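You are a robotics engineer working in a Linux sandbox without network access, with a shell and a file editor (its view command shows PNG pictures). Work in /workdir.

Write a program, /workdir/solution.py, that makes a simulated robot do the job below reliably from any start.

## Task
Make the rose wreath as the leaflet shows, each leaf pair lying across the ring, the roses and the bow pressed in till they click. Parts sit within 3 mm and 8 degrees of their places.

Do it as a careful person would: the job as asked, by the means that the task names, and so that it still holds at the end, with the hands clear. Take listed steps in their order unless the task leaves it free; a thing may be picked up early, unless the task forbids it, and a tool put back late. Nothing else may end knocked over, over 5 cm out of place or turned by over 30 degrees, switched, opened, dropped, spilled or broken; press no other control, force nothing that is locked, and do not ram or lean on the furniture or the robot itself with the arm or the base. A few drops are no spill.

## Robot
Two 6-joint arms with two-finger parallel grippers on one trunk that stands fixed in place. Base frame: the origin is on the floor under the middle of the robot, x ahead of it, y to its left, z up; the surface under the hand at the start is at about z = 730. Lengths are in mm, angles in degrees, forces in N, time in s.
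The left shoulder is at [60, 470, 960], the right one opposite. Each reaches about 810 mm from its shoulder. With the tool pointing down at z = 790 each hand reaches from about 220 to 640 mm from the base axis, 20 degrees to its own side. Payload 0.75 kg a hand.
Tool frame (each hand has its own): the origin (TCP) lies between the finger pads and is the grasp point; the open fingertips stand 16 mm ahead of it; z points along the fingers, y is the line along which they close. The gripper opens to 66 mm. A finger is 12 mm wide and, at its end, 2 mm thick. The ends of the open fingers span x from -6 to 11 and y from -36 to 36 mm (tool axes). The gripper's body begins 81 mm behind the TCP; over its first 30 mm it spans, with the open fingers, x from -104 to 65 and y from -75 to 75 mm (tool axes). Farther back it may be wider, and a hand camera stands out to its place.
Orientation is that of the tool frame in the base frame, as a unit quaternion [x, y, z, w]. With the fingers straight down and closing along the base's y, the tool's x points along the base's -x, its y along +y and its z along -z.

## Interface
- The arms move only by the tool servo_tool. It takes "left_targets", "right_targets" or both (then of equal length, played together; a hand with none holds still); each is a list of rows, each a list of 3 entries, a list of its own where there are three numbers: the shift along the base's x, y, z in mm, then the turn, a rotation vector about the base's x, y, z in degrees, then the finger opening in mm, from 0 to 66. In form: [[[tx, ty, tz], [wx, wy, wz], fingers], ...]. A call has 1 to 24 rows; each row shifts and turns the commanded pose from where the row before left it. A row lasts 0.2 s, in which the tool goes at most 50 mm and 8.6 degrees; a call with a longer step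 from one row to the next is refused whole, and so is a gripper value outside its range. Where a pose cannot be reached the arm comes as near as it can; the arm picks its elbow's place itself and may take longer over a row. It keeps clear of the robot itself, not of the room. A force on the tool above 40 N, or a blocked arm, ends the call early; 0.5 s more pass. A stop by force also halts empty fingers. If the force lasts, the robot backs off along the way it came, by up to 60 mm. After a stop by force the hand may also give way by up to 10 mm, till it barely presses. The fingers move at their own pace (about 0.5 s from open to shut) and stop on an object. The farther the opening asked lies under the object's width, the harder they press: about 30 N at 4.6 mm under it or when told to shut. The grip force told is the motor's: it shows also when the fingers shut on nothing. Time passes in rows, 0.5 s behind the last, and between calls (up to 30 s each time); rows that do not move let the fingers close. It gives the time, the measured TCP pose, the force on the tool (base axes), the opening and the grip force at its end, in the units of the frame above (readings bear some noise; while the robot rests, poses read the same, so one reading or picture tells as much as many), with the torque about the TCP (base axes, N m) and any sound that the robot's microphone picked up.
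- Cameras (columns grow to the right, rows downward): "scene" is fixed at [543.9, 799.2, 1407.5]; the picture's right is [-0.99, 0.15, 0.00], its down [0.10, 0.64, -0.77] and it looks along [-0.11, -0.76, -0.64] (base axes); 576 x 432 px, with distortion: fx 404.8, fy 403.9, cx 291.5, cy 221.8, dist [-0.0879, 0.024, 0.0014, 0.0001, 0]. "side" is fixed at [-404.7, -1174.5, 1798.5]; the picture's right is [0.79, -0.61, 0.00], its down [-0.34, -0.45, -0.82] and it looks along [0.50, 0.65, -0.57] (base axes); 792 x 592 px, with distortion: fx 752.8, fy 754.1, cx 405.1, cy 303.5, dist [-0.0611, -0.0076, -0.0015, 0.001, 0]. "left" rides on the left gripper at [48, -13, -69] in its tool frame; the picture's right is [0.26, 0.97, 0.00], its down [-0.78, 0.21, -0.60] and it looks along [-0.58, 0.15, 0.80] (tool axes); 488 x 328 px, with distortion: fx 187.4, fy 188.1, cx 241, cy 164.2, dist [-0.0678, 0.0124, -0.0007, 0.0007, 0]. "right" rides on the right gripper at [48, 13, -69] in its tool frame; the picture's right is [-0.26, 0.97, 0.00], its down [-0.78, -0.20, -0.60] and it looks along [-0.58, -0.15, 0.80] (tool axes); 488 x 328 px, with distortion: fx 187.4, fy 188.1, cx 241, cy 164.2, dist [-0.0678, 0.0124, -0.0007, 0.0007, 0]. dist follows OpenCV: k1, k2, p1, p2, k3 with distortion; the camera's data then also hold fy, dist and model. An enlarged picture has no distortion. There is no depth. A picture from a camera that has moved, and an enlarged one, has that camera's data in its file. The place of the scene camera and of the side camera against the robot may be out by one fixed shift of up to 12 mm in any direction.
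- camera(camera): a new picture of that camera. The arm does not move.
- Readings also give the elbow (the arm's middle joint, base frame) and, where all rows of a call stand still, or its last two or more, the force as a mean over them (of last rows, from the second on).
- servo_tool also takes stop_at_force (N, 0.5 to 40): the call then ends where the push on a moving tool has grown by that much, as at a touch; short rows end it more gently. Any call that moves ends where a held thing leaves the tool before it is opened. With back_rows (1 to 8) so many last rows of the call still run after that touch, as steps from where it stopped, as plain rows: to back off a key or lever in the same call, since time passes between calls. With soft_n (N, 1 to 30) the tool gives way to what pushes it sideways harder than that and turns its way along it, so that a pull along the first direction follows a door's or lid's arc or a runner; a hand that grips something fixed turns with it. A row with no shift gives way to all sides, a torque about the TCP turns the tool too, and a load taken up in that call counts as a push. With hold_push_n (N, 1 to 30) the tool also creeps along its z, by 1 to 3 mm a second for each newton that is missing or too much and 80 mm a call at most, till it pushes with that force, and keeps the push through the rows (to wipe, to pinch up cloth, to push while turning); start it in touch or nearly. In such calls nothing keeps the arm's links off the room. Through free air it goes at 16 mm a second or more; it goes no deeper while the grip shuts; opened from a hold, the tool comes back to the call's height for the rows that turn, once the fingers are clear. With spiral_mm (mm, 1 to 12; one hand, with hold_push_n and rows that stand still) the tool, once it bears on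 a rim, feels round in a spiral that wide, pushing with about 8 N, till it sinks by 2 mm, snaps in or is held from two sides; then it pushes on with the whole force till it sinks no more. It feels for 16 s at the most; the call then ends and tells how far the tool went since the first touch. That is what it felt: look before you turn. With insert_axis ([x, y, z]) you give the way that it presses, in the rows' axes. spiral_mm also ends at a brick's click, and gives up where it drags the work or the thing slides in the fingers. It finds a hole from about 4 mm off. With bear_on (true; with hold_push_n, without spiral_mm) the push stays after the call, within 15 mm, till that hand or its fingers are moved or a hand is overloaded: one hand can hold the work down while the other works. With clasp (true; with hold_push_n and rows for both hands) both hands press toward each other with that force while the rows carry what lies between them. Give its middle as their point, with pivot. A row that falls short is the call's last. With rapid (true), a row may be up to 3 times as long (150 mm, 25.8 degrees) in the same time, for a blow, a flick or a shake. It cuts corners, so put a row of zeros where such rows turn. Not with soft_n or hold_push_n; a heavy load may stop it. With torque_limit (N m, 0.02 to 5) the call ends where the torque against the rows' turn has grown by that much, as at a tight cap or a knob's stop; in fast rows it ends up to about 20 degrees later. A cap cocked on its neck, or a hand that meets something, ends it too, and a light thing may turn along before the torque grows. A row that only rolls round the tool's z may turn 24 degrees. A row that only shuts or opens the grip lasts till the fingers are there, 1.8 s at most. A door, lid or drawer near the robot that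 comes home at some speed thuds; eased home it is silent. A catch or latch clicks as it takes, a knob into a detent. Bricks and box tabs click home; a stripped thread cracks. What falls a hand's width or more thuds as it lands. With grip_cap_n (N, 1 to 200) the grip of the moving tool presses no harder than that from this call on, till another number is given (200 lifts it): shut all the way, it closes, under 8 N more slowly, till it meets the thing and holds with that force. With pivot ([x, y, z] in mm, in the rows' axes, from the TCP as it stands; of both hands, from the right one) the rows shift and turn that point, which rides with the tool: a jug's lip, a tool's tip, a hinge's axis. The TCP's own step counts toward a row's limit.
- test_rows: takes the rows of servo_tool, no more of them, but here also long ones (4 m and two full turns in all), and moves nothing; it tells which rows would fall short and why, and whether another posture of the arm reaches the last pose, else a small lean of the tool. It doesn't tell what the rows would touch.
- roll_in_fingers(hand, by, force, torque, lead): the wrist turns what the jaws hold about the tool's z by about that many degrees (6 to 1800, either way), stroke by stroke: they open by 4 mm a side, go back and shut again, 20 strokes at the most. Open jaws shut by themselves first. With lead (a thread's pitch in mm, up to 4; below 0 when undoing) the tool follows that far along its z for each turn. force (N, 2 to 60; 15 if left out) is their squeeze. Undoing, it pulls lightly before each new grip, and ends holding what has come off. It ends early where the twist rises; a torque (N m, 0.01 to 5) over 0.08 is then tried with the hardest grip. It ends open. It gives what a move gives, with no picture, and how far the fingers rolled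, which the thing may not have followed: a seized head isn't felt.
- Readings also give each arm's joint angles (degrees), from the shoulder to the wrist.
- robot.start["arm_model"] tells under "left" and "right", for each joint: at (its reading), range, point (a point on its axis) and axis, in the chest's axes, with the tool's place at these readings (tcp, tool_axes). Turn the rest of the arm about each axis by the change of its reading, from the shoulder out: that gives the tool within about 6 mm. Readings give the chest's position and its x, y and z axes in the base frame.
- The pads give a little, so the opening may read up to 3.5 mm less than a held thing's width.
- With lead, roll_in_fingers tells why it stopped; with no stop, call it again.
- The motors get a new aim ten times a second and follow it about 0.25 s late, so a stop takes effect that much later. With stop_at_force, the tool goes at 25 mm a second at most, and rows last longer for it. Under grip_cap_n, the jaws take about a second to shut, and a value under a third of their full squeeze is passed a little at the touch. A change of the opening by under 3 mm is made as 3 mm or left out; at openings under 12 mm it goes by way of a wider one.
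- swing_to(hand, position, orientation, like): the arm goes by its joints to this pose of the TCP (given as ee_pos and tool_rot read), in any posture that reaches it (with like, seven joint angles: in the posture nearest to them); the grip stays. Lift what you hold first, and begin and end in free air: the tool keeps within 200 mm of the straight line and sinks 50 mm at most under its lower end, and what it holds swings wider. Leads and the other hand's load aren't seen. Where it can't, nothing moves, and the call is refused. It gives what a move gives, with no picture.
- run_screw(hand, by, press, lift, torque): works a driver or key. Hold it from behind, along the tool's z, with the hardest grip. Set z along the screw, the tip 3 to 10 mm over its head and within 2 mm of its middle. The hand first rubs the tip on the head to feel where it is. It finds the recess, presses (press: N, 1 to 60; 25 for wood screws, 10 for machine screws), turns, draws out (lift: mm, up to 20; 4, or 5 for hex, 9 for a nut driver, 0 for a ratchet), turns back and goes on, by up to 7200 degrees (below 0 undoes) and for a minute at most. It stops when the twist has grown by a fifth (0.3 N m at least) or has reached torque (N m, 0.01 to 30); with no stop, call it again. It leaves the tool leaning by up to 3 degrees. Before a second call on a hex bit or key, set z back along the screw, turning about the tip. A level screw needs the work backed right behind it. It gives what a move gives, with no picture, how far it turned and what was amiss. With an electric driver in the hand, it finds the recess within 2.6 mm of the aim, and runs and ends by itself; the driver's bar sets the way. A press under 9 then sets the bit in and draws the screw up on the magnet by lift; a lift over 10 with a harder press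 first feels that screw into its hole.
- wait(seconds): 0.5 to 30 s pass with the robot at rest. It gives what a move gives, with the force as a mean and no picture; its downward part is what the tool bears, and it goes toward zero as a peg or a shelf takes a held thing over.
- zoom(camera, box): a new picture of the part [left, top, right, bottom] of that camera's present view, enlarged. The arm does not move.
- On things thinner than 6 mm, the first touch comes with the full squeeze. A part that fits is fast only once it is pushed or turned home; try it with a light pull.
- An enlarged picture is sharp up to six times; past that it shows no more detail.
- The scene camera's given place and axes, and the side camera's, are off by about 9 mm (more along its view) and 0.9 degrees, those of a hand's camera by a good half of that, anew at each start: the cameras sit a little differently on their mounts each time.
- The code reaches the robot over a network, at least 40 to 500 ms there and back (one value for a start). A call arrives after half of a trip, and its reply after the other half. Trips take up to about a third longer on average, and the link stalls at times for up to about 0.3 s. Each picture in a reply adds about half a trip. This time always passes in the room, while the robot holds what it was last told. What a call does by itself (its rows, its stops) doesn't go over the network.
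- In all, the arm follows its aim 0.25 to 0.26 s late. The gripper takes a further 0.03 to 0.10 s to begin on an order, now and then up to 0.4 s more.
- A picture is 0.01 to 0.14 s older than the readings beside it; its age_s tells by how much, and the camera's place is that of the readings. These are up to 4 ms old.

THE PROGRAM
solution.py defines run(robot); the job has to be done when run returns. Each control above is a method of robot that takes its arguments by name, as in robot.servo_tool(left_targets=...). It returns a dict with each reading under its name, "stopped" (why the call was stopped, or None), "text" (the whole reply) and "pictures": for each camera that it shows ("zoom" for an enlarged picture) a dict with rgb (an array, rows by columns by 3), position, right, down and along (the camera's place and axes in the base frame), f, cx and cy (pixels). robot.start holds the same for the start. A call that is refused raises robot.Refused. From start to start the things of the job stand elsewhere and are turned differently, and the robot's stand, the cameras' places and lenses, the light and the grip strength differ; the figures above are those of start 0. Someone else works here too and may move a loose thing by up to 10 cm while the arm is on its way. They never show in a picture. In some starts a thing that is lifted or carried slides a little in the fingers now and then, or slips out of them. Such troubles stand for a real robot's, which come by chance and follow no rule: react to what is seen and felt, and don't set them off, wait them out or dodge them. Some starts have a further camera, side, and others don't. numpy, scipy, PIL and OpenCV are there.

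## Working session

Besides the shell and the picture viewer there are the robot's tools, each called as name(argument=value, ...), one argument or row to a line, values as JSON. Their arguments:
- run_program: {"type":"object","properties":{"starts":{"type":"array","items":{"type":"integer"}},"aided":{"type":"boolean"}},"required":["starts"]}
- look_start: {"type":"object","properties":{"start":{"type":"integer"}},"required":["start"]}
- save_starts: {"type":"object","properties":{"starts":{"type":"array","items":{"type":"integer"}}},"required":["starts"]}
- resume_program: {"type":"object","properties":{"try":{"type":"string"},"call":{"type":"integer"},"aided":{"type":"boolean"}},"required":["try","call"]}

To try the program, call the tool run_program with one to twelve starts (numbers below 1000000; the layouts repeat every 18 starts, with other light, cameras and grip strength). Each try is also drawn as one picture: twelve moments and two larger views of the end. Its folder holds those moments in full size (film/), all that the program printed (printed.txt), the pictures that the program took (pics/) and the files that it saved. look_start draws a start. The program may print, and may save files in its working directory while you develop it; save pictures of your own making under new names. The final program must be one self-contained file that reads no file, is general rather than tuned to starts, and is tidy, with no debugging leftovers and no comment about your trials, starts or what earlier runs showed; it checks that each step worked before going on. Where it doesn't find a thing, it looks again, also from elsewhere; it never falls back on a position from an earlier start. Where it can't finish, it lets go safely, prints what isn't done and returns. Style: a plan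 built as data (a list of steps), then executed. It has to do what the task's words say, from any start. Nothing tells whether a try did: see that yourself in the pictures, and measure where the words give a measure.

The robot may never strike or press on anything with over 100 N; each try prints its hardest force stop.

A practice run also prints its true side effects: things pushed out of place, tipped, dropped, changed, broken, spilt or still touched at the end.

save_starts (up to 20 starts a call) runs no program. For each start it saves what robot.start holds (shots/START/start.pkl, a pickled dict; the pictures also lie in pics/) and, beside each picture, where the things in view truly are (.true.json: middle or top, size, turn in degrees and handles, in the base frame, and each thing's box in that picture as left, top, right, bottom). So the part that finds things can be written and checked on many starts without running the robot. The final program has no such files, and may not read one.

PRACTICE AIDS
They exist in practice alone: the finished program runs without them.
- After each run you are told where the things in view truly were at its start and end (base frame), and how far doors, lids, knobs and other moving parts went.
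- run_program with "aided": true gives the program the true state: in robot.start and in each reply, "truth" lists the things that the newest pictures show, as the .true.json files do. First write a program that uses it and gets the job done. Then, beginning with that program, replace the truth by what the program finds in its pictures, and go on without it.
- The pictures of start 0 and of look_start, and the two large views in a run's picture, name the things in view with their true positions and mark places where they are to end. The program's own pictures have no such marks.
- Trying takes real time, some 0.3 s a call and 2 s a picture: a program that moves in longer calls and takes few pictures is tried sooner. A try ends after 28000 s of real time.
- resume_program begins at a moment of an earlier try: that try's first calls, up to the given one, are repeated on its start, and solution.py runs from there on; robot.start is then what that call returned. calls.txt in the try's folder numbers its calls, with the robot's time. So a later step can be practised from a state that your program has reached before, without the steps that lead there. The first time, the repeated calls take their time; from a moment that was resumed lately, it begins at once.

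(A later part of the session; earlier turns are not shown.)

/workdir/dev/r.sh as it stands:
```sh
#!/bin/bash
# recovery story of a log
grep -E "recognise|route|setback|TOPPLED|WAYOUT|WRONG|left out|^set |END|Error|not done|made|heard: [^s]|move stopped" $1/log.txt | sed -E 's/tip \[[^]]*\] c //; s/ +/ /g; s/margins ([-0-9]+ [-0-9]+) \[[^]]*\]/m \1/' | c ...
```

```bash
cd /workdir && cat src/90_job.py
```

```text
# ---------------------------------------------------------------- the job

EASY_ROUTE, HARDEST_ROUTE, STOPOVER_COST, TOPPLING_COST = 4.5, 44.0, 3.0, 16.0
TURN_TOLERANCE, HEIGHT_TOLERANCE = 4.0, 2.2
ATTEMPTS = 12


class Workshop:
    """What is known of the table, and the steps of the job."""

    def __init__(self, robot):
        self.link = Link(robot)
        self.arms = [Arm(self.link, "right"), Arm(self.link, "left")]
        self.ring, self.hold = None, None
        self.sightings, self.misses, self.surveys, self.tried = [], [], 0, []
        self.seated, self.clicked, self.presses = {}, set(), Counter()

    def other(self, arm):
        return self.arms[1 - self.arms.index(arm)]

    def nearer(self, point):
        return min(self.arms, key=lambda arm: np.linalg.norm(arm.shoulder - point))

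    def arm_for(self, point):
        """The arm that is nearer to the point, with the other one out of its way."""
        arm = self.nearer(point)
        park(self.other(arm))
        return arm

    def seated_parts(self, but=None):
        return [(kind, self.ring @ pose) for hole, (kind, pose) in self.seated.items() if hole != but]

    def things(self, loose=True):
        return ([sighting.footprint for sighting in self.sightings if loose]
                + [pose.place(kind.mesh.vertices) for kind, pose in self.seated_parts()])

    def relief(self, loose=True):
        return bench_relief(self.ring, self.things(loose))

    def unclicked(self):
        return [hole for hole, (kind, _) in self.seated.items() if kind.clicks and hole not in self.clicked]

    # -------- getting ready

    def clear_hands(self):
        for arm in self.arms[::-1]:
            park(arm)

    def find_ring(self):
        self.ring = locate_ring(self.arms)

    def calibrate_arm(self, index):
        calibrate(self.arms[index], self.ring)

    # -------- finding a part

    def survey(self):
        views, aside = [], (0, -120, 60, -240)[self.surveys % 4]
        self.surveys += 1
        self.clear_hands()
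        for arm in self.arms:
            arm.grip = WIDE_OPEN
            views += survey_views(arm, self.ring, aside)
            park(arm)
        self.sightings = spot_parts(views, self.ring, self.seated_parts())

    def forget(self, kind, pose):
        """Takes a part that has been measured out of the sightings."""
        shape = cKDTree(pose.place(kind.mesh.surface)[:, :2])
        for sighting in self.sightings:
            margin = 13 if sighting.kind is kind else 5
            sighting.footprint = sighting.footprint[shape.query(sighting.footprint[:, :2])[0] > margin]
        self.sightings = [sighting for sighting in self.sightings if sighting.share > 0.12]

    def missed(self, point):
        return sum(np.linalg.norm((miss - point)[:2]) < 25 for miss in self.misses)

    def measure(self, kind, point, seated, number=0):
        """The pose of a part near the point, other than these seated ones; None if none is made out."""
        views = two_views(self.arm_for(point), self.relief(), point, number)
        pose, found = recognise(kind, point, views, self.ring, seated)
        return pose if found > 0.5 and has_own_colour(kind, pose, views) else None

    def measure_loose(self, kind, point, aim):
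        number = self.missed(point)
        self.misses.append(point)
        pose = self.measure(kind, aim, self.seated_parts(), number)
        if pose is None:
            raise Setback(f"there is no {kind.name} where one was expected")
        self.misses.pop()
        self.forget(kind, pose)
        return pose

    def find_part(self, kind):
        """The pose of a loose part of this kind."""
        def doubt(sighting):
            odd = max(abs(np.log(sighting.share)) - (1.7 if kind is LEAF else 0.9), 0)
            return 2 * self.missed(sighting.point) + 2 * odd + np.linalg.norm(sighting.point - self.ring.p) / 300

        if not any(sighting.kind is kind and doubt(sighting) < 2.5 for sighting in self.sightings):
            self.survey()
        sighting = min((sighting for sighting in self.sightings if sighting.kind is kind), key=doubt, default=None)
        if sighting is None:
            raise Setback(f"no loose {kind.name} is to be seen")
        return self.measure_loose(kind, sighting.point, sighting.aim(self.missed(sighting.point)))

    # -------- moving a part

    def toppling_spot(self, kind):
        return free_spot(self.arms, self.relief(), self.ring, kind.room + 12)

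    def warily(self, picks):
        """The picks, each made dearer for every one like it that has been tried in vain."""
        for pick in picks:
            pick.cost += 1.5 * sum(tried.arm is pick.arm and np.sum(tried.grasp.open.R * pick.grasp.open.R) > 2.7
                                   for tried in self.tried)
        return cheapest_first(picks)

    def choose_route(self, kind, pose, holes, stops):
        """Straight to the farthest hole that is easy to reach; else the easiest way, with one more stop or without."""
        relief, shoulder, middle = self.relief(), self.nearer(pose.p).shoulder, pose.place(kind.middle)
        holes = sorted(holes, key=lambda hole: -np.linalg.norm(hole_mouth(self.ring, hole) - shoulder))
        goals = [seats(self.ring, kind, hole) for hole in holes]
        surroundings = self.relief(loose=self.missed(middle) < 2)
        picks = self.warily(ways_to_pick(self.arms, surroundings, pose, grasps(kind)))
        for places in goals:
            route = best_route(picks, relief, places, EASY_ROUTE)
            if route:
                return route
        spot = free_spot(self.arms, relief, self.ring, kind.room)
        places = sum(goals, []) + stopovers(self.arms, relief, kind, spot, goals[0], STOPOVER_COST + 2 * stops)
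        route = best_route(picks, relief, places, HARDEST_ROUTE)
        limit = (route.cost if route else HARDEST_ROUTE) - TOPPLING_COST
        if limit > 0:
            picks = cheapest_first(picks + self.warily(ways_to_snatch(self.arms, surroundings, kind, pose)))
            route = toppling_route(picks, relief, kind, self.toppling_spot(kind), limit) or route
        if route is None:
            self.misses.append(middle)
            raise Setback(f"neither hand can take the {kind.name} as it lies")
        return route

    def pick(self, route, kind, pose):
        arm = route.arm
        park(self.other(arm))
        self.hold = grip(route, kind, pose)
        shift = way_out(self.ring, bench_relief(self.ring), self.things(loose=False), self.hold.pose.place(kind.mesh.vertices),
                        arm.pose().place(hand_points(kind.pinches[0].width)))
        if shift.any():
            arm.move(arm.pose().shifted(shift + UP), pace=3, touching=True)
        arm.move(arm.pose().shifted(22 * UP), pace=5)
        arm.move(arm.pose().shifted(35 * UP), pace=12)
        if not route.place.topples:
            self.hold.sight(guesses=[route.grasp.closed.inverse()])

    def carry(self, pose):
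        """Brings the held part over the pose, clear of all that stands there."""
        hold = self.hold
        lowest = pose.place(hold.kind.mesh.vertices)[:, 2].min()
        hold.arm.travel(hold.tool_for(pose.shifted((PARTS_TOP + 8 - lowest) * UP)), pace=25)
        hold.sight()
        if angle_between(hold.pose.axis, pose.axis) > 18:
            raise Setback(f"the {hold.kind.name} has slid in the fingers")

    def post_observer(self, pose):
        """Puts the other hand where its camera sees the stem's tip of the held part at this pose."""
        observer, vertices = self.other(self.hold.arm), self.hold.kind.mesh.vertices
        part = pose.place(vertices[vertices[:, 2] > STEM_LENGTH])
        observer.grip = WIDE_OPEN
        observer.travel(lookout(observer, self.relief(), self.hold.tool_for(pose), part, pose.p + 2 * UP, self.things()))
        return observer

    def let_go(self):
        hold, self.hold = self.hold, None
        hold.release()

    def topple(self, tool):
        """Brings the hand to this pose and lets the held part fall over."""
        arm = self.hold.arm
        arm.travel(tool.shifted(50 * UP), pace=25)
        arm.move(tool, pace=5, touching=True)
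        self.let_go()

    def put_down(self, pose):
        self.carry(pose)
        if pose.tilt < 1:
            plumb(self.hold, self.post_observer(pose), pose)
        else:
            self.hold.bring(pose, 8, pace=6)
        self.hold.bring(pose, -1.5, pace=2, touching=True)
        self.let_go()

    def set_part(self, kind, holes, count):
        """Seats loose parts of this kind till so many of the holes are filled."""
        while sum(hole in self.seated for hole in holes) < count:
            free = [hole for hole in holes if hole not in self.seated]
            pose = self.find_part(kind)
            for stops in range(6):
                hole = next((hole for hole in free if self.stands_in(pose, hole)), None)
                if hole is not None:
                    self.take_over(kind, hole, pose)
                    break
                route = self.choose_route(kind, pose, free, stops)
                self.tried.append(route)
                self.pick(route, kind, pose)
                if route.place.hole is not None:
                    self.seat(route.place.hole)
                    break
                if route.place.topples:
                    self.topple(route.place.pose @ route.grasp.closed)
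                else:
                    self.put_down(route.place.pose)
                    self.tried.pop()
                spot = np.r_[route.place.pose.place(kind.middle)[:2], SIGHT_LEVEL - 5]
                pose = self.measure_loose(kind, spot, spot)
            else:
                raise Setback(f"the {kind.name} does not come to lie so that it can be set")
            self.tried.clear()

    def seat(self, hole):
        hold, arm, kind = self.hold, self.hold.arm, self.hold.kind
        _, place = best_place(arm, self.relief(), hold.pinch, hold.held.inverse(), seats(self.ring, kind, hole))
        if place is None:
            raise Setback(f"the {kind.name} sits too far askew in the fingers")
        heard, mouth = self.link.clicks, place.pose.shifted(STEM_LENGTH * UP)
        self.carry(mouth)
        mouth = feed_stem(hold, self.post_observer(mouth), mouth)
        askew = wrap(heading(mouth.R[:, 0]) - heading(hold.pose.R[:, 0]))
        hold.twist(askew if kind not in ROSES and abs(askew) > 1.5 else 0, max(hold.pose.p[2] - (RING_TOP - 9.5), 0))
        pose = Pose(mouth.p - hold.offset - STEM_LENGTH * UP, about_z(heading(hold.pose.R[:, 0])))
        self.let_go()
        self.presses[hole] = 0
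        self.clicked = self.clicked | {hole} if self.link.clicks > heard else self.clicked - {hole}
        self.finish(arm, kind, hole, pose)

    # -------- a part that is in its hole

    def stands_in(self, pose, hole):
        off = pose.p - hole_mouth(self.ring, hole)
        return pose.tilt < 15 and np.linalg.norm(off[:2]) < 11 and off[2] < -4

    def turn_error(self, kind, pose):
        """Degrees by which a part in its hole has to be turned."""
        errors = [wrap(heading(pose.p - self.ring.p) + spin - heading(pose.R[:, 0])) for spin in kind.turns]
        return 0.0 if kind in ROSES else min(errors, key=abs)

    def turn_true(self, kind, hole, pose):
        """Turns a part in its hole toward how it is to sit: by a blade or loop where there is room, else in a grip.

        Gives the arm and the part's new pose.
        """
        relief, degrees = self.relief(), np.clip(self.turn_error(kind, pose), -20, 20)
        pushes = ways_to_pick(self.arms, relief, pose, straddles(kind, degrees))
        if pushes:
            route, method = pushes[0], push_round
        else:
            picks, turned = ways_to_pick(self.arms, relief, pose, grasps(kind)), Pose(pose.p, about_z(degrees) @ pose.R)
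            route, method = best_route(picks, relief, [Place(turned, hole)], HARDEST_ROUTE), twist_round
        if route is None:
            raise Setback(f"neither hand gets at the {kind.name} in hole {hole}")
        park(self.other(route.arm))
        return route.arm, method(route, kind, pose, degrees)

    def take_over(self, kind, hole, pose):
        """Goes to a part that stands in its hole, and finishes it."""
        self.seated.pop(hole, None)
        arm = self.arm_for(pose.p)
        arm.grip = WIDE_OPEN
        arm.travel(pressing_pose(arm, self.relief(), pose.place(kind.crown))[0].backed(30))
        self.finish(arm, kind, hole, pose)

    def finish(self, arm, kind, hole, pose):
        """With the hand just above it: turns the part true, presses it home, and checks how it sits."""
        allowed = min(self.presses[hole] + 3, len(PRESS_LEADS))
        for _ in range(12):
            pose, found = refine_pose(kind, pose, [arm.look_at(pose.place(kind.middle), 115)], (3, 3, 2), 2, 6)
            if found < 0.4 or not self.stands_in(pose, hole):
                raise Setback(f"the {kind.name} is not in hole {hole}")
            home = hole in self.clicked if kind.clicks else pose.p[2] < RING_TOP - STEM_LENGTH + HEIGHT_TOLERANCE
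            if abs(self.turn_error(kind, pose)) > TURN_TOLERANCE:
                arm, pose = self.turn_true(kind, hole, pose)
            elif not home and self.presses[hole] < allowed:
                arm = self.arm_for(pose.p)
                self.presses[hole] += 1
                if press(arm, self.relief(), kind, pose, PRESS_LEADS[self.presses[hole] - 1]):
                    self.clicked.add(hole)
            else:
                seat = seats(self.ring, kind, hole)[0].pose
                self.seated[hole] = kind, self.ring.inverse() @ Pose(seat.p, about_z(heading(pose.R[:, 0])))
                return
        raise Setback(f"the {kind.name} in hole {hole} does not come to sit true")

    def look_over(self):
        """The pose of each seated part as it is now, None where it is not made out; the ring's pose follows them."""
        poses = {}
        for arm in self.arms:
            park(self.other(arm))
            arm.grip = WIDE_OPEN
            arm.travel(vantage(arm, self.relief(), self.ring.place([0, 45 * arm.sign, 0]), 300, 0, 0))
            for hole, (kind, pose) in zip(self.seated, self.seated_parts()):
                if self.ring.local(pose.p)[1] * arm.sign > -arm.sign:
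                    view = arm.look_at(pose.place(kind.middle), 115)
                    fits = [refine_pose(kind, pose @ Pose(R=about_z(spin)), [view], (3, 3, 1), 2, 8) for spin in (0, 18, -18)]
                    pose, found = max(fits, key=lambda fit: fit[1])
                    poses[hole] = pose if found > 0.35 and self.stands_in(pose, hole) else None
        seen = {hole: pose.p for hole, pose in poses.items() if pose is not None}
        if len(seen) >= 4:
            self.ring, _ = fit_ring(self.ring, HOLE_CIRCLE * circle(HOLE_COUNT)[list(seen)], list(seen.values()))
        return poses

    def check_wreath(self, groups):
        """Looks at all that is set so far, and mends what is turned, lost or not yet clicked in."""
        for _ in range(4):
            sound = True
            for hole, pose in self.look_over().items():
                kind, expected = self.seated[hole]
                if pose is None:
                    pose = self.measure(kind, (self.ring @ expected).place(kind.middle), self.seated_parts(but=hole))
                if pose is None or not self.stands_in(pose, hole):
                    del self.seated[hole]
                    sound = False
                elif (abs(self.turn_error(kind, pose)) > TURN_TOLERANCE + 1
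                      or hole in self.unclicked() and self.presses[hole] < len(PRESS_LEADS)):
                    self.take_over(kind, hole, pose)
                    sound = False
            for kind, holes in groups:
                sound &= all(hole in self.seated for hole in holes)
                self.set_part(kind, holes, len(holes))
            if sound:
                return
        raise Setback("the wreath does not stay as it is set")

    # -------- after a setback

    def free_hands(self):
        """Lays down what a hand still holds, and takes both hands clear."""
        hold = self.hold
        if hold is not None:
            park(self.other(hold.arm))
            relief, tool = self.relief(), hold.held.inverse()
            places = toppling_places(hold.kind, self.toppling_spot(hold.kind), tool)
            _, place = best_place(hold.arm, relief, hold.pinch, tool, places)
            if place is not None and hold.arm.opening > min(hold.pinch.least, 1.5):
                self.topple(place.pose @ tool)
            else:
                self.let_go()
        self.clear_hands()

    def recover(self):
        self.free_hands()
        if self.surveys:
            self.ring = track_ring(self.nearer(self.ring.p), self.ring)
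            self.survey()


# The leaflet's steps after the first, with the holes counted from the ring's hanging loop.
LEAFLET = ((LEAF, (0, 2, 4, 6, 8, 10, 12)), (PINK_ROSE, (1, 5, 9, 13)), (RED_ROSE, (3, 11)), (BOW, (7,)))


def build_plan():
    """The job as a list of steps: a name, a method of the workshop and its arguments."""
    plan = [("clear the view", Workshop.clear_hands, ()),
            ("find the ring", Workshop.find_ring, ()),
            ("calibrate the right arm", Workshop.calibrate_arm, (0,)),
            ("calibrate the left arm", Workshop.calibrate_arm, (1,))]
    for stage, (kind, holes) in enumerate(LEAFLET, 1):
        plan += [(f"set {kind.name} {count} of {len(holes)}", Workshop.set_part, (kind, holes, count))
                 for count in range(1, len(holes) + 1)]
        if kind in (LEAF, BOW):
            plan.append((f"check the wreath after the {kind.name}", Workshop.check_wreath, (LEAFLET[:stage],)))
    return plan + [("take the hands clear", Workshop.clear_hands, ())]


def attempt(robot, action, *arguments):
    """Runs the action; tells whether it went through."""
    try:
        action(*arguments)
    except (Setback, robot.Refused) as trouble:
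        print(f"  setback: {trouble}")
        return False
    return True


def run(robot):
    shop, plan = Workshop(robot), build_plan()
    for number, (name, action, arguments) in enumerate(plan):
        print(name)
        for _ in range(ATTEMPTS):
            if attempt(robot, action, shop, *arguments):
                break
            attempt(robot, shop.recover)
        else:
            attempt(robot, shop.free_hands)
            print("not done: " + "; ".join(step[0] for step in plan[number:]))
            return
    if shop.unclicked():
        print(f"not done: no click was heard from the parts in holes {shop.unclicked()}")
    else:
        print("the wreath is made")
```

```bash
cd /workdir && cat dev/bowtest.py dev/torture.py; for s in 13 11; do echo "== $s"; dev/r.sh runs/038_start$s 150 | head -70; done
```

```text
G.drops={BOW:[1]*7}
_bp=build_plan
def fake(s):
    for kind,hs in LEAFLET[:3]:
        for h in hs: s.seated[h]=kind,s.ring.inverse()@seats(s.ring,kind,h)[0].pose
_sp0=spot_parts
def build_plan():
    p=_bp(); return p[:4]+[('fake',fake,())]+[q for q in p if q[0].startswith('set bow')]+p[-1:]
ATTEMPTS=20
G.drops={LEAF:[0,0,0,1,0,1,0,1,0,1],PINK_ROSE:[1,1,0,1,1,0,1,0,1],RED_ROSE:[1,0,1,1],BOW:[1,1,1]}
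_seat=Workshop.seat
def seat(s,hole):
    hold=s.hold; todo=G.drops[hold.kind]
    if not todo or not todo.pop(0): return _seat(s,hole)
    if not hasattr(G,'rng'): G.rng=np.random.default_rng(int(abs(s.link.start['left_ee_pos'][0])*10))
    rng=G.rng; sign=-1 if hold.kind is LEAF else 1
    for _ in range(100):
        at=circle(1,rng.uniform(0,360))[0]*125*np.sqrt(rng.random()) if rng.random()<0.5 else np.array([rng.uniform(-130,110),sign*rng.uniform(120,400),0])
        p=s.ring.place(at); p[2]=787
        _,place=best_place(hold.arm,s.relief(),hold.pinch,hold.held.inverse(),[Place(Pose(p,about_z(a))) for a in range(0,360,20)])
        if place: break
    hold.arm.travel(hold.tool_for(place.pose),pace=25)
    s.hold=None; hold.arm.set_grip(hold.pinch.opening,rows=4)
    print('  setback: DROPPED on purpose at %s'%at[:2].round()); s.recover()
Workshop.seat=seat
== 13
set bow 1 of 1
 #83 recognise 0.85 [339.6 182.5 753. ] yaw -172.8 tilt 1.1 TRUE ribb [339.2 182.5 753. ] yaw -173.0 tilt 1
 #83 route 0.30 left hole 7 spin -180 pitch -6 h 32.0 roll 0 picklean 5 m 35 17 tilt 0 w 17 
 setback: DROPPED on purpose at [ 95. 293.]
 #123 recognise 0.79 [622.4 312.1 753.8] yaw -159.2 tilt 179.4 TRUE ribb [622.2 311.5 753. ] yaw -159.0 tilt 180
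 #123 route 12.07 left hole None spin -210 pitch 150 h 5.0 roll 0 picklean 29 m 13 18 tilt 95 w 6 TOPPLE 
 #144 TOPPLED g 4.8
 #152 recognise 0.81 [ 271.7 -112.7 744.1] yaw 105.4 tilt 155.1 TRUE ribb [ 271.2 -113.5 744. ] yaw 106.0 tilt 155
 #152 route 8.49 right hole None spin -120 pitch 120 h 5.0 roll 0 picklean 39 m 9 29 tilt 65 w 6 TOPPLE 
 #170 TOPPLED g 4.8
 #177 recognise 0.13 [ 271.7 -121.8 743. ] yaw -24.5 tilt 75.4 TRUE ribb [ 252.2 -117.5 747. ] yaw 153.0 tilt 180
 setback: there is no bow where one was expected
 #201 recognise 0.83 [ 252.3 -116.6 747.9] yaw 153.1 tilt 179.6 TRUE ribb [ 252.2 -117.5 747. ] yaw 153.0 tilt 180
 #201 route 11.64 right hole None spin -150 pitch -135 h 4.0 roll 0 picklean 45 m 34 8 tilt 86 w 6 TOPPLE 
 #216 TOPPLED g 4.8
 #223 recognise 0.77 [ 275.9 -158.6 744.6] yaw 87.3 tilt 155.2 TRUE ribb [ 276.2 -159.5 744. ] yaw 87.0 tilt 155
 #223 route 8.51 right hole None spin -60 pitch 120 h 5.0 roll 0 picklean 40 m 33 29 tilt 65 w 6 TOPPLE 
 #240 TOPPLED g 4.8
 #248 recognise 0.83 [ 335.8 -121.9 754.2] yaw 113.4 tilt 179.9 TRUE ribb [ 336.2 -122.5 753. ] yaw 113.0 tilt 180
 #248 route 11.23 right hole None spin -180 pitch 135 h 4.0 roll 0 picklean 45 m 11 30 tilt 79 w 6 TOPPLE 
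 #266 TOPPLED g 4.8
 #274 recognise 0.85 [ 302. -148.6 750.2] yaw -79.0 tilt 42.2 TRUE ribb [ 302.2 -149.5 750. ] yaw -79.0 tilt 42
 #274 route 1.25 right hole 7 spin -180 pitch 17 h 33.0 roll 0 picklean 25 m 25 22 tilt 0 w 17 
 setback: DROPPED on purpose at [ 95. -77.]
 #314 recognise 0.86 [ 624.3 -114.3 761.8] yaw -119.4 tilt 155.7 TRUE ribb [ 625.2 -114.5 762. ] yaw -119.0 tilt 156
 #314 route 10.72 right hole None spin -210 pitch 135 h 4.0 roll 0 picklean 36 m 10 19 tilt 86 w 6 TOPPLE 
 #335 TOPPLED g 4.8
 #343 recognise 0.76 [ 262.7 -130.3 748.2] yaw 156.9 tilt 173.1 TRUE ribb [ 263.2 -131.5 748. ] yaw 157.0 tilt 173
 #343 route 12.29 right hole None spin -150 pitch 180 h 6.0 roll 0 picklean 7 m 26 36 tilt 180 w 6 TOPPLE 
 #361 TOPPLED g 4.8
 #368 recognise 0.75 [ 310.7 -111.3 753.9] yaw 30.5 tilt 179.6 TRUE ribb [ 311.2 -111.5 753. ] yaw 30.0 tilt 180
 #368 route 12.12 right hole None spin -90 pitch 180 h 6.0 roll 0 picklean 0 m 36 29 tilt 165 w 6 TOPPLE 
 #383 TOPPLED g 4.8
 #390 recognise 0.80 [ 298.4 -121.1 753.9] yaw 90.3 tilt 179.5 TRUE ribb [ 298.2 -122.5 753. ] yaw 90.0 tilt 180
 #390 route 9.93 left hole None spin 0 pitch -120 h 4.0 roll 0 picklean 60 m 14 16 tilt 79 w 6 TOPPLE 
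 #409 TOPPLED g 4.8
 #417 recognise 0.90 [ 337.8 -109.3 751.3] yaw 83.3 tilt 40.6 TRUE ribb [ 338.2 -110.5 751. ] yaw 83.0 tilt 41
 #417 route 1.50 right hole 7 spin -180 pitch 24 h 33.0 roll 0 picklean 17 m 14 24 tilt 0 w 17 
 setback: DROPPED on purpose at [-118. 32.]
 #458 recognise 0.86 [320.7 58.7 750.6] yaw 160.0 tilt 48.5 TRUE ribb [320.2 58.5 751. ] yaw 160.0 tilt 48
 #458 route 1.96 left hole 7 spin -180 pitch -35 h 34.0 roll 0 picklean 16 m 23 25 tilt 0 w 17 
 setback: DROPPED on purpose at [ 51. -44.]
 #497 recognise 0.84 [504.9 -43.1 753.7] yaw -59.9 tilt 1.5 TRUE ribb [505.2 -42.5 753. ] yaw -60.0 tilt 2
 #497 route 6.35 left hole None spin -95 pitch -7 h 32.8 roll 0 picklean 30 m 8 13 tilt 35 w 34 TOPPLE SNATCH 3.9 at [-15.9 -0.5 32.8] cva -41
 #508 WAYOUT [-17. 17. 0.]
 #509 move stopped left stopped in row 15 (left hand): the held thing left the tool; the commanded pose is now the measured 
 #518 TOPPLED g 0.0
 #526 recognise 0.08 [360.1 -66.8 779. ] yaw 146.0 tilt 24.7 TRUE leaf [ 426.2 -189.5 748. ] yaw 119.0 tilt 47
 setback: there is no bow where one was expected
 #550 recognise 0.78 [507.6 -40.7 753.1] yaw -74.8 tilt 18.5 TRUE ribb [507.2 -40.5 753. ] yaw -75.0 tilt 19
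 #550 route 5.63 left hole None spin -19 pitch 36 h 30.7 roll 0 picklean 30 m 7 13 tilt 49 w 26 TOPPLE SNATCH 2.8 at [-24.6 -2.1 30.7] cva 69
 setback: the bow got away from the closing fingers
 #587 recognise 0.25 [537.8 -29.7 740.4] yaw 62.8 tilt 37.6 TRUE ribb [514.2 -25.5 758. ] yaw -80.0 tilt 49
 setback: there is no bow where one was expected
 #612 recognise 0.35 [521.6 -31.4 756.1] yaw -60.9 tilt 62.2 TRUE ribb [514.2 -25.5 758. ] yaw -80.0 tilt 49
 setback: there is no bow where one was expected
 #650 recognise 0.36 [516.6 -24.5 759.8] yaw -72.9 tilt 65.9 TRUE ribb [514.2 -25.5 758. ] yaw -80.0 tilt 49
 setback: there is no bow where one was expected
 #689 recognise 0.55 [514.9 -25.9 758.3] yaw -78.2 tilt 53.1 TRUE ribb [514.2 -25.5 758. ] yaw -80.0 tilt 49
 setback: neither hand can take the bow as it lies
 #727 recognise 0.39 [521.9 -29.8 758.4] yaw -63.7 tilt 71.1 TRUE ribb [514.2 -25.5 758. ] yaw -80.0 tilt 49
 setback: there is no bow where one was expected
 #766 recognise 0.38 [518.4 -25.6 760. ] yaw -75.0 tilt 67.7 TRUE ribb [514.2 -25.5 758. ] yaw -80.0 tilt 49
 setback: there is no bow where one was expected
 #805 recognise 0.60 [534.1 -28.1 738.4] yaw 99.3 tilt 47.2 TRUE ribb [514.2 -25.5 758. ] yaw -80.0 tilt 49
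 setback: neither hand can take the bow as it lies
 #844 recognise 0.27 [514.1 -33. 765.2] yaw -61.6 tilt 64.0 TRUE ribb [514.2 -25.5 758. ] yaw -80.0 tilt 49
 setback: there is no bow where one was expected
 #882 recognise 0.26 [537.8 -19.3 729.4] yaw 46.4 tilt 46.7 TRUE ribb [514.2 -25.5 758. ] yaw -80.0 tilt 49
 setback: there is no bow where one was expected
== 11
set bow 1 of 1
 #82 recognise 0.76 [328.4 229. 753.2] yaw -88.1 tilt 0.7 TRUE ribb [328.6 228.8 753. ] yaw -88.0 tilt 1
 #82 route 0.26 left hole 7 spin 0 pitch 2 h 32.0 roll 0 picklean 2 m 33 28 tilt 0 w 17 
 setback: DROPPED on purpose at [ 58. 300.]
 #132 recognise 0.75 [457.1 356. 758.3] yaw 12.1 tilt 71.4 TRUE ribb [457.6 354.8 759. ] yaw 12.0 tilt 71
 #132 route 20.87 left hole None spin -95 pitch -63 h 35.1 roll 0 picklean 15 m 15 24 tilt 33 w 38 TOPPLE SNATCH 11.5 at [-14.7 -6. 35.1] cva -74
 setback: the bow got away from the closing fingers
 #168 recognise 0.69 [455.7 346.8 758.3] yaw -31.5 tilt 75.5 TRUE ribb [455.6 346.8 761. ] yaw -32.0 tilt 76
 #168 route 12.75 left hole None spin 86 pitch 75 h 24.9 roll 0 picklean 15 m 15 23 tilt 61 w 40 TOPPLE SNATCH 4.1 at [-3.5 -2.6 24.9] cva -47
 #187 TOPPLED g 25.3
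 #194 recognise 0.84 [285.1 -77.1 751.2] yaw 134.9 tilt 40.8 TRUE ribb [284.6 -77.2 751. ] yaw 135.0 tilt 41
 #194 route 2.76 left hole 7 spin -180 pitch -35 h 34.0 roll 10 picklean 6 m 11 18 tilt 0 w 17 
 setback: DROPPED on purpose at [-39. 114.]
 #238 recognise 0.84 [330.8 217.7 754.2] yaw 15.6 tilt 178.9 TRUE ribb [330.6 217.8 754. ] yaw 16.0 tilt 179
 #238 route 10.92 left hole None spin -30 pitch -120 h 4.0 roll 0 picklean 61 m 20 21 tilt 79 w 6 TOPPLE 
 #256 TOPPLED g 4.6
 #263 recognise 0.86 [293.4 -66.9 751.4] yaw 84.1 tilt 40.8 TRUE ribb [293.6 -67.2 751. ] yaw 84.0 tilt 41
 #263 route 1.93 right hole 7 spin 0 pitch -14 h 32.0 roll 10 picklean 27 m 19 19 tilt 0 w 17 
 setback: DROPPED on purpose at [-79. -37.]
 #304 recognise 0.79 [305.8 -32.2 762. ] yaw 12.3 tilt 66.2 TRUE ribb [305.6 -32.2 761. ] yaw 12.0 tilt 66
 #304 route 7.56 right hole 7 spin 0 pitch -50 h 33.0 roll 10 picklean 17 m 29 22 tilt 0 w 17 
 #312 WAYOUT [-14.1 -14.1 0. ]
 setback: DROPPED on purpose at [119. -23.]
 #344 recognise 0.23 [558.2 18.9 747.6] yaw -100.0 tilt 72.9 TRUE ribb [566.6 13.8 761. ] yaw -92.0 tilt 125
 setback: there is no bow where one was expected
 #382 recognise 0.20 [561.6 15.7 743.8] yaw -97.4 tilt 65.5 TRUE ribb [566.6 13.8 761. ] yaw -92.0 tilt 125
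 setback: there is no bow where one was expected
 #420 recognise 0.21 [571.4 10.4 732.2] yaw 67.5 tilt 37.1 TRUE ribb [566.6 13.8 761. ] yaw -92.0 tilt 125
 setback: there is no bow where one was expected
 #458 recognise 0.52 [578.3 13.6 757.1] yaw 86.5 tilt 83.8 TRUE ribb [566.6 13.8 761. ] yaw -92.0 tilt 125
 setback: neither hand can take the bow as it lies
 #496 recognise 0.21 [560.8 19.4 745. ] yaw -96.7 tilt 69.5 TRUE ribb [566.6 13.8 761. ] yaw -92.0 tilt 125
 setback: there is no bow where one was expected
 #534 recognise 0.22 [555.8 20.7 752.6] yaw -106.3 tilt 77.1 TRUE ribb [566.6 13.8 761. ] yaw -92.0 tilt 125
 setback: there is no bow where one was expected
 #570 recognise 0.24 [573.8 10.2 726.4] yaw 172.5 tilt 42.9 TRUE ribb [566.6 13.8 761. ] yaw -92.0 tilt 125
 setback: there is no bow where one was expected
 #609 recognise 0.19 [579.1 13.2 730. ] yaw 84.2 tilt 26.1 TRUE ribb [566.6 13.8 761. ] yaw -92.0 tilt 125
 setback: there is no bow where one was expected
 #645 recognise 0.54 [579. 13.2 756.3] yaw 87.6 tilt 84.9 TRUE ribb [566.6 13.8 761. ] yaw -92.0 tilt 125
 setback: neither hand can take the bow as it lies
 #683 recognise 0.23 [577.3 13.4 729.5] yaw 94.4 tilt 28.0 TRUE ribb [566.6 13.8 761. ] yaw -92.0 tilt 125
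 setback: there is no bow where one was expected
 #721 recognise 0.22 [569.8 9.5 733.7] yaw 67.1 tilt 38.4 TRUE ribb [566.6 13.8 761. ] yaw -92.0 tilt 125
 setback: there is no bow where one was expected
 #760 recognise 0.50 [578.5 13.6 756.7] yaw 86.9 tilt 83.3 TRUE ribb [566.6 13.8 761. ] yaw -92.0 tilt 125
 setback: there is no bow where one was expected
 #798 recognise 0.28 [559.2 13.7 764.2] yaw -117.3 tilt 86.0 TRUE ribb [566.6 13.8 761. ] yaw -92.0 tilt 125
 setback: there is no bow where one was expected
 #836 recognise 0.46 [578.7 13.3 756.9] yaw 88.8 tilt 83.4 TRUE ribb [566.6 13.8 761. ] yaw -92.0 tilt 125
 setback: there is no bow where one was expected
 #872 recognise 0.28 [584.2 16.4 724.1] yaw 108.1 tilt 23.5 TRUE ribb [566.6 13.8 761. ] yaw -92.0 tilt 125
 setback: there is no bow where one was expected
 #911 recognise 0.19 [580.1 14.4 727.8] yaw 87.6 tilt 25.7 TRUE ribb [566.6 13.8 761. ] yaw -92.0 tilt 125
 setback: there is no bow where one was expected
 #947 recognise 0.25 [573.2 13.1 729.9] yaw 91.9 tilt 35.6 TRUE ribb [566.6 13.8 761. ] yaw -92.0 tilt 125
 setback: there is no bow where one was expected
 #985 recognise 0.22 [575.3 13.3 732.8] yaw 94.2 tilt 30.3 TRUE ribb [566.6 13.8 761. ] yaw -92.0 tilt 125
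 setback: there is no bow where one was expected
 #1023 recognise 0.22 [570.8 9.9 732.4] yaw 68.3 tilt 37.9 TRUE ribb [566.6 13.8 761. ] yaw -92.0 tilt 125
 setback: there is no bow where one was expected
not done: set bow 1 of 1; take the hands clear
END calls 1042 robot time 1556.4 real 826 cpu 89
```

```bash
cd /workdir && for s in 14 2 3; do echo "== $s"; dev/r.sh runs/038_start$s 140 | grep -v "there is no bow" | head -44; done
```

```text
== 14
set bow 1 of 1
 #81 recognise 0.89 [522. 238.1 748.1] yaw -134.5 tilt 22.4 TRUE ribb [521.5 238. 747. ] yaw -134.0 tilt 22
 #81 route 0.67 left hole 7 spin 0 pitch 2 h 32.0 roll 0 picklean 22 m 28 15 tilt 0 w 17 
 setback: DROPPED on purpose at [ 47. 358.]
 #136 recognise 0.82 [554.6 463.9 759.5] yaw -14.3 tilt 153.5 TRUE ribb [553.5 464. 759. ] yaw -14.0 tilt 153
 #136 route 12.05 left hole None spin -240 pitch 150 h 5.0 roll 0 picklean 7 m 16 31 tilt 135 w 6 TOPPLE 
 #154 TOPPLED g 4.7
 #160 recognise 0.81 [360.1 176. 754.4] yaw -57.1 tilt 179.7 TRUE ribb [360.5 176. 753. ] yaw -57.0 tilt 180
 #160 route 11.16 left hole None spin 60 pitch -120 h 4.0 roll 0 picklean 60 m 10 15 tilt 72 w 6 TOPPLE 
 #177 TOPPLED g 4.7
 #184 recognise 0.83 [358.2 166. 754.1] yaw 65.1 tilt 179.6 TRUE ribb [357.5 165. 753. ] yaw 65.0 tilt 180
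 #184 route 10.78 left hole None spin -180 pitch -120 h 4.0 roll 0 picklean 60 m 6 16 tilt 79 w 6 TOPPLE 
 #201 TOPPLED g 4.7
 #208 recognise 0.88 [367.6 144.9 751.4] yaw 66.4 tilt 40.6 TRUE ribb [367.5 144. 751. ] yaw 66.0 tilt 41
 #208 route 1.20 left hole 7 spin 0 pitch 17 h 33.0 roll 0 picklean 24 m 35 23 tilt 0 w 17 
 setback: DROPPED on purpose at [ 32. 107.]
 #247 recognise 0.88 [516.5 114. 761.9] yaw -5.5 tilt 45.4 TRUE ribb [516.5 113. 761. ] yaw -6.0 tilt 45
 #247 route 3.49 left hole 7 spin 0 pitch -6 h 32.0 roll 0 picklean 40 m 13 9 tilt 0 w 17 
 #258 WAYOUT [-12.2 -29.6 0. ]
 setback: DROPPED on purpose at [-90. 50.]
 #290 recognise 0.18 [444.9 82.1 750. ] yaw -120.0 tilt 66.6 TRUE ribb [428.5 74. 761. ] yaw -2.0 tilt 66
 #329 recognise 0.22 [425.3 87.9 776.6] yaw -110.1 tilt 76.4 TRUE ribb [428.5 74. 761. ] yaw -2.0 tilt 66
 #368 recognise 0.18 [428.6 96.1 762.8] yaw -103.9 tilt 77.5 TRUE ribb [428.5 74. 761. ] yaw -2.0 tilt 66
 #407 recognise 0.28 [431.4 78.9 763.7] yaw 3.7 tilt 49.5 TRUE ribb [428.5 74. 761. ] yaw -2.0 tilt 66
 #446 recognise 0.33 [433.6 77.2 759.5] yaw -3.8 tilt 50.6 TRUE ribb [428.5 74. 761. ] yaw -2.0 tilt 66
 #485 recognise 0.11 [440.3 95.3 755.1] yaw -137.9 tilt 66.5 TRUE ribb [428.5 74. 761. ] yaw -2.0 tilt 66
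 #524 recognise 0.20 [429.5 96.8 761.1] yaw -103.1 tilt 74.0 TRUE ribb [428.5 74. 761. ] yaw -2.0 tilt 66
 #563 recognise 0.34 [429.6 75.7 763.1] yaw -0.2 tilt 54.7 TRUE ribb [428.5 74. 761. ] yaw -2.0 tilt 66
 #602 recognise 0.30 [439.8 71.6 752.1] yaw -7.2 tilt 43.1 TRUE ribb [428.5 74. 761. ] yaw -2.0 tilt 66
 #641 recognise 0.23 [426.9 92.7 773.1] yaw -110.4 tilt 74.1 TRUE ribb [428.5 74. 761. ] yaw -2.0 tilt 66
 #680 recognise 0.18 [427.4 95.7 767.4] yaw -104.5 tilt 77.8 TRUE ribb [428.5 74. 761. ] yaw -2.0 tilt 66
 #719 recognise 0.18 [452.4 94.6 763.6] yaw 154.4 tilt 69.2 TRUE ribb [428.5 74. 761. ] yaw -2.0 tilt 66
 #758 recognise 0.38 [433.1 75.3 760.1] yaw -7.3 tilt 50.9 TRUE ribb [428.5 74. 761. ] yaw -2.0 tilt 66
 #797 recognise 0.12 [439.5 94.6 753.3] yaw -139.0 tilt 67.9 TRUE ribb [428.5 74. 761. ] yaw -2.0 tilt 66
 #836 recognise 0.17 [432.6 94.7 761.9] yaw -112.9 tilt 66.3 TRUE ribb [428.5 74. 761. ] yaw -2.0 tilt 66
 #875 recognise 0.13 [452.2 99.3 763.7] yaw 170.2 tilt 81.9 TRUE ribb [428.5 74. 761. ] yaw -2.0 tilt 66
 #914 recognise 0.28 [438.6 71.7 752. ] yaw -8.9 tilt 45.4 TRUE ribb [428.5 74. 761. ] yaw -2.0 tilt 66
 #953 recognise 0.19 [426.2 93.6 776.6] yaw -109.1 tilt 70.2 TRUE ribb [428.5 74. 761. ] yaw -2.0 tilt 66
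 #992 recognise 0.17 [429. 96.9 763.5] yaw -104.1 tilt 75.9 TRUE ribb [428.5 74. 761. ] yaw -2.0 tilt 66
 #1031 recognise 0.24 [431.6 78.5 764.2] yaw -4.6 tilt 49.7 TRUE ribb [428.5 74. 761. ] yaw -2.0 tilt 66
not done: set bow 1 of 1; take the hands clear
END calls 1050 robot time 1675.9 real 853 cpu 91
== 2
set bow 1 of 1
 #80 recognise 0.88 [454.1 137. 747.5] yaw 44.6 tilt 22.0 TRUE ribb [454. 136.4 747. ] yaw 44.0 tilt 22
 #80 route 2.57 left hole 7 spin 0 pitch 17 h 33.0 roll 10 picklean 21 m 13 7 tilt 0 w 17 
 setback: DROPPED on purpose at [-96. 41.]
 #118 recognise 0.24 [438.7 -25.3 756. ] yaw -100.4 tilt 77.6 TRUE ribb [436. -34.6 761. ] yaw -3.0 tilt 66
 #141 recognise 0.12 [442. -33.1 764.8] yaw -42.8 tilt 76.0 TRUE ribb [436. -34.6 761. ] yaw -3.0 tilt 66
 #178 recognise 0.72 [436. -34.3 761.1] yaw -4.1 tilt 65.5 TRUE ribb [436. -34.6 761. ] yaw -3.0 tilt 66
 #178 route 15.38 right hole None spin 0 pitch 55 h 34.0 roll 20 picklean 14 m 2 12 tilt 23 w 17 
 setback: the bow got away from the closing fingers
 #226 recognise 0.21 [422.3 -31.7 770.7] yaw -84.2 tilt 75.4 TRUE ribb [426. -32.6 763. ] yaw -10.0 tilt 64
 #264 recognise 0.26 [441.5 -32.3 735.8] yaw 22.0 tilt 43.5 TRUE ribb [426. -32.6 763. ] yaw -10.0 tilt 64
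 #301 recognise 0.16 [446.7 -22.6 732.6] yaw 37.7 tilt 43.0 TRUE ribb [426. -32.6 763. ] yaw -10.0 tilt 64
 #338 recognise 0.35 [427. -32.5 758.5] yaw -16.0 tilt 54.1 TRUE ribb [426. -32.6 763. ] yaw -10.0 tilt 64
 #375 recognise 0.65 [425.8 -31.4 762.5] yaw -9.3 tilt 63.7 TRUE ribb [426. -32.6 763. ] yaw -10.0 tilt 64
 #375 route 17.96 right hole None spin 0 pitch 55 h 34.0 roll 20 picklean 9 m 1 12 tilt 23 w 17 
 #388 WAYOUT [-17. -17. 0.]
 setback: the bow is not in the fingers as it should be
 #399 TOPPLED g 17.8
 #423 recognise 0.73 [ 353.4 -181. 747.4] yaw 2.6 tilt 31.8 TRUE ribb [ 354. -181.6 747. ] yaw 3.0 tilt 32
 #423 route 1.02 right hole 7 spin 0 pitch 2 h 32.0 roll 0 picklean 30 m 16 14 tilt 0 w 17 
 setback: DROPPED on purpose at [-90. -18.]
 #460 recognise 0.37 [462.6 -95.2 765.7] yaw 48.3 tilt 54.6 TRUE ribb [462. -96.6 761. ] yaw 42.0 tilt 66
 #497 recognise 0.42 [462.6 -95.3 761.2] yaw 40.4 tilt 63.2 TRUE ribb [462. -96.6 761. ] yaw 42.0 tilt 66
 #534 recognise 0.25 [457.2 -89.1 757.7] yaw -53.9 tilt 79.8 TRUE ribb [462. -96.6 761. ] yaw 42.0 tilt 66
 #572 recognise 0.28 [462. -94.5 764.7] yaw 52.4 tilt 54.7 TRUE ribb [462. -96.6 761. ] yaw 42.0 tilt 66
 #609 recognise 0.37 [462.1 -95. 766.2] yaw 49.3 tilt 52.7 TRUE ribb [462. -96.6 761. ] yaw 42.0 tilt 66
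 #646 recognise 0.23 [460.2 -99.9 768.9] yaw -48.3 tilt 73.7 TRUE ribb [462. -96.6 761. ] yaw 42.0 tilt 66
 #683 recognise 0.21 [458. -92.1 761.4] yaw -52.4 tilt 79.2 TRUE ribb [462. -96.6 761. ] yaw 42.0 tilt 66
 #721 recognise 0.30 [462. -93.8 763.9] yaw 55.0 tilt 55.2 TRUE ribb [462. -96.6 761. ] yaw 42.0 tilt 66
 #758 recognise 0.15 [450.9 -76.5 764.4] yaw -72.9 tilt 67.0 TRUE ribb [462. -96.6 761. ] yaw 42.0 tilt 66
 #795 recognise 0.29 [458.5 -94.8 766.3] yaw -47.3 tilt 77.0 TRUE ribb [462. -96.6 761. ] yaw 42.0 tilt 66
 #832 recognise 0.22 [456.5 -90. 758.2] yaw -53.4 tilt 79.1 TRUE ribb [462. -96.6 761. ] yaw 42.0 tilt 66
 #870 recognise 0.24 [449.9 -95.7 775.9] yaw -67.4 tilt 65.3 TRUE ribb [462. -96.6 761. ] yaw 42.0 tilt 66
not done: set bow 1 of 1; take the hands clear
END calls 889 robot time 1563.3 real 764 cpu 69
== 3
set bow 1 of 1
 #83 recognise 0.19 [355.6 201.8 768.6] yaw -98.3 tilt 72.0 TRUE ribb [350.5 203.3 756. ] yaw -90.0 tilt 0
 #118 recognise 0.78 [350.6 203.5 756.6] yaw -89.9 tilt 0.3 TRUE ribb [350.5 203.3 756. ] yaw -90.0 tilt 0
 #118 route 0.30 left hole 7 spin 0 pitch 2 h 32.0 roll 0 picklean 2 m 38 14 tilt 0 w 17 
 setback: DROPPED on purpose at [-73. 127.]
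 #157 recognise 0.13 [406.9 114.7 754.5] yaw -168.6 tilt 64.2 TRUE ribb [396.5 116.3 753. ] yaw 0.0 tilt 1
 #180 recognise 0.76 [396.5 116.4 753.1] yaw 0.2 tilt 0.3 TRUE ribb [396.5 116.3 753. ] yaw 0.0 tilt 1
 #180 route 1.23 left hole 7 spin -180 pitch -6 h 32.0 roll 10 picklean 11 m 31 18 tilt 0 w 17 
 #192 WAYOUT [-6.1 14.8 0. ]
 setback: DROPPED on purpose at [-2. 47.]
 #223 recognise 0.84 [469.9 29. 747.4] yaw 0.6 tilt 21.6 TRUE ribb [469.5 28.3 747. ] yaw 0.0 tilt 22
 #223 route 2.53 right hole 7 spin -180 pitch -6 h 32.0 roll 0 picklean 22 m 8 5 tilt 0 w 17 
 setback: DROPPED on purpose at [ 42. -76.]
 #263 recognise 0.84 [ 510.2 -112.1 756.1] yaw 7.9 tilt 43.7 TRUE ribb [ 510.5 -111.7 756. ] yaw 8.0 tilt 44
 #263 route 7.79 right hole 7 spin 0 pitch -14 h 32.0 roll 10 picklean 36 m 5 21 tilt 0 w 17 
 #270 WAYOUT [ 11.3 -11.3 0. ]
 setback: DROPPED on purpose at [-12. -85.]
 #303 recognise 0.88 [506.3 -48.6 751.3] yaw 113.5 tilt 40.7 TRUE ribb [506.5 -47.7 751. ] yaw 113.0 tilt 41
 #303 route 3.66 left hole 7 spin -180 pitch -6 h 32.0 roll 10 picklean 37 m 10 18 tilt 0 w 17 
 #312 WAYOUT [-1.5 3.7 0. ]
 setback: DROPPED on purpose at [14. 24.]
 #344 recognise 0.81 [490.7 8.8 747.7] yaw 20.9 tilt 21.9 TRUE ribb [490.5 8.3 747. ] yaw 21.0 tilt 22
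 #344 route 4.01 right hole 7 spin -180 pitch -6 h 32.0 roll 0 picklean 23 m 3 5 tilt 0 w 17 
 setback: DROPPED on purpose at [-35. -71.]
 #392 recognise 0.87 [465.6 8.5 753.8] yaw -26.5 tilt 180.0 TRUE ribb [465.5 8.3 753. ] yaw -26.0 tilt 180
 #392 route 10.19 left hole None spin 0 pitch 135 h 4.0 roll 0 picklean 45 m 17 17 tilt 80 w 6 TOPPLE 
 #413 TOPPLED g 4.6
 #421 recognise 0.82 [ 301.5 -102.8 750.2] yaw -85.0 tilt 42.1 TRUE ribb [ 301.5 -103.7 750. ] yaw -85.0 tilt 42
 #421 route 1.92 right hole 7 spin -180 pitch 2 h 32.0 roll 0 picklean 44 m 27 13 tilt 0 w 17 
 setback: DROPPED on purpose at [ -7. -73.]
 #459 recognise 0.62 [464. -36.9 758.3] yaw -34.8 tilt 71.5 TRUE ribb [463.5 -36.7 759. ] yaw -35.0 tilt 71
 #459 route 5.04 left hole None spin -45 pitch -13 h 18.2 roll 0 picklean 30 m 12 14 tilt 68 w 41 TOPPLE SNATCH 1.0 at [-3. -3. 18.2] cva -1
 #480 TOPPLED g 23.2
 #488 recognise 0.78 [ 353.1 -158.3 754.9] yaw -167.6 tilt 179.2 TRUE ribb [ 353.5 -158.7 753. ] yaw -167.0 tilt 180
 #488 route 11.65 right hole None spin -150 pitch -135 h 4.0 roll 0 picklean 45 m 16 25 tilt 95 w 6 TOPPLE 
 #504 TOPPLED g 4.6
 #512 recognise 0.80 [ 293.2 -122.7 751.5] yaw 39.2 tilt 164.2 TRUE ribb [ 293.5 -122.7 751. ] yaw 39.0 tilt 164
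 #512 route 9.83 right hole None spin 30 pitch -120 h 4.0 roll 0 picklean 44 m 14 31 tilt 72 w 6 TOPPLE 
 #529 TOPPLED g 4.6
 #537 recognise 0.72 [ 315.7 -147.1 750.5] yaw -102.5 tilt 42.1 TRUE ribb [ 315.5 -147.7 750. ] yaw -103.0 tilt 42
 #537 route 1.25 right hole 7 spin -180 pitch 17 h 33.0 roll 0 picklean 25 m 20 22 tilt 0 w 17 
not done: no click was heard from the parts in holes [1, 5, 9, 13, 3, 11]
END calls 594 robot time 1123.9 real 590 cpu 56
```

```bash
cd /workdir && ls runs/038_start3 | head -40; cat dev/spy.py | head -120
```

```text
calls.txt
film
film.png
keep.pkl
log.txt
moves.pkl
o083_rec.jpg
o122_ref.jpg
o130_sight.jpg
o157_rec.jpg
o185_ref.jpg
o196_sight.jpg
o228_ref.jpg
o236_sight.jpg
o267_ref.jpg
o274_sight.jpg
o308_ref.jpg
o316_sight.jpg
o350_ref.jpg
o363_sight.jpg
o399_ref.jpg
o426_ref.jpg
o433_sight.jpg
o459_rec.jpg
o464_ref.jpg
o492_ref.jpg
o517_ref.jpg
o541_ref.jpg
o547_sight.jpg
o550_sight.jpg
o554_sight.jpg
o558_sight.jpg
o561_sight.jpg
o564_sight.jpg
o567_sight.jpg
o572_ref.jpg
o578_ref.jpg
o592_ref.jpg
pics
printed.txt
import pickle, os, time, contextlib, traceback
np.set_printoptions(suppress=True,linewidth=220,precision=1)
TK={'leaf pair':LEAF,'pink rose':PINK_ROSE,'red rose':RED_ROSE,'ribbon bow':BOW}
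class G: off=np.zeros(3); robot=None; moves=[]; keep=[]; recs=[]
class Spy:
    def __init__(s,robot): s.r=robot; s.start=robot.start; s.n=0; s.truth=robot.start.get('truth') or []; s.last=None; s.Refused=robot.Refused; G.robot=s; s.t=0
    def __getattr__(s,k):
        def f(**kw):
            r=getattr(s.r,k)(**kw); s.n+=1; s.t=r.get('time_s',s.t)
            if r.get('truth'): s.truth=r['truth']
            if k=='servo_tool':
                s.last=r
                extra=[l for l in r['text'].split('\n') if not l.startswith(('left','right','chest','time_s','truth','stopped in'))]
                if extra or r['stopped']: print('   #',s.n,'stopped:',(r['stopped'] or '')[:110],'|',' / '.join(extra)[:300])
            return r
        return f
def set_off(ring):
    t=[t for t in (G.robot.start.get('truth') or []) if t['name']=='wreath project board']
    if t: G.off=ring.p-[t[0]['centre'][0]+5,t[0]['centre'][1],752]
def tstr(p):
    ts=[t for t in G.robot.truth if t['name'] in TK]
    if not ts: return ''
    t=min(ts,key=lambda t:np.linalg.norm(np.array(t['centre'])+G.off-p))
    return 'TRUE %s %s yaw %s tilt %s'%(t['name'][:4],np.array(t['centre'])+G.off,t['yaw'],t['tilt'])
def pstr(kind,pose):
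    V=kind.mesh.vertices; c=pose.place((V.min(0)+V.max(0))/2)
    return 'tip %s c %s yaw %.1f tilt %.1f '%(pose.p,c,heading(pose.R[:,0]),pose.tilt)+tstr(c)
def overlay(v,pts,mesh,labels):
    im=np.ascontiguousarray(v.rgb[...,::-1]).copy()
    for lab,at,n,f in outline(v,pts,mesh,labels):
        gap,drop=find_edges(v,lab,at,n,3)
        for a,g,d in zip(at,gap,drop): cv2.circle(im,tuple(np.round(a*16).astype(int)),14,(255,255,0) if d>.3 and abs(g)<1.5 else (0,0,255),-1,cv2.LINE_AA,4)
    return im
def dump(v): return dict(gain=v.arm.colour_gain,side=v.arm.side,rgb=v.rgb,f=v.f,centre=v.centre,cam=(v.camera.p,v.camera.R),hidden=v.hidden,opening=v.opening)
_move=Arm.move
def move(self,pose,pace=40.0,floor=None,touching=False):
    before=(self.command.copy(),self.joints.copy()); n=G.robot.n
    r=_move(self,pose,pace,floor,touching)
    G.moves.append(dict(side=self.side,before=before,goal=self.solve(pose),command=self.command.copy(),joints=self.joints.copy(),way=self.way.copy(),touching=touching,stopped=r,n=G.robot.n,pace=pace,force=self.force))
    return r
Arm.move=move
def spied(body):
    def run(robot):
        t0=time.time()
        with open('log.txt','w',buffering=1) as f, contextlib.redirect_stdout(f):
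            try: body(Spy(robot))
            except BaseException: traceback.print_exc(file=f)
            print('END calls',G.robot.n,'robot time',G.robot.t,'real %.0f cpu %.0f'%(time.time()-t0,time.process_time()))
        pickle.dump(G.moves,open('moves.pkl','wb'))
        pickle.dump(G.recs,open('recs.pkl','wb'))
        if G.keep: pickle.dump(G.keep,open('keep.pkl','wb'))
    return run
```

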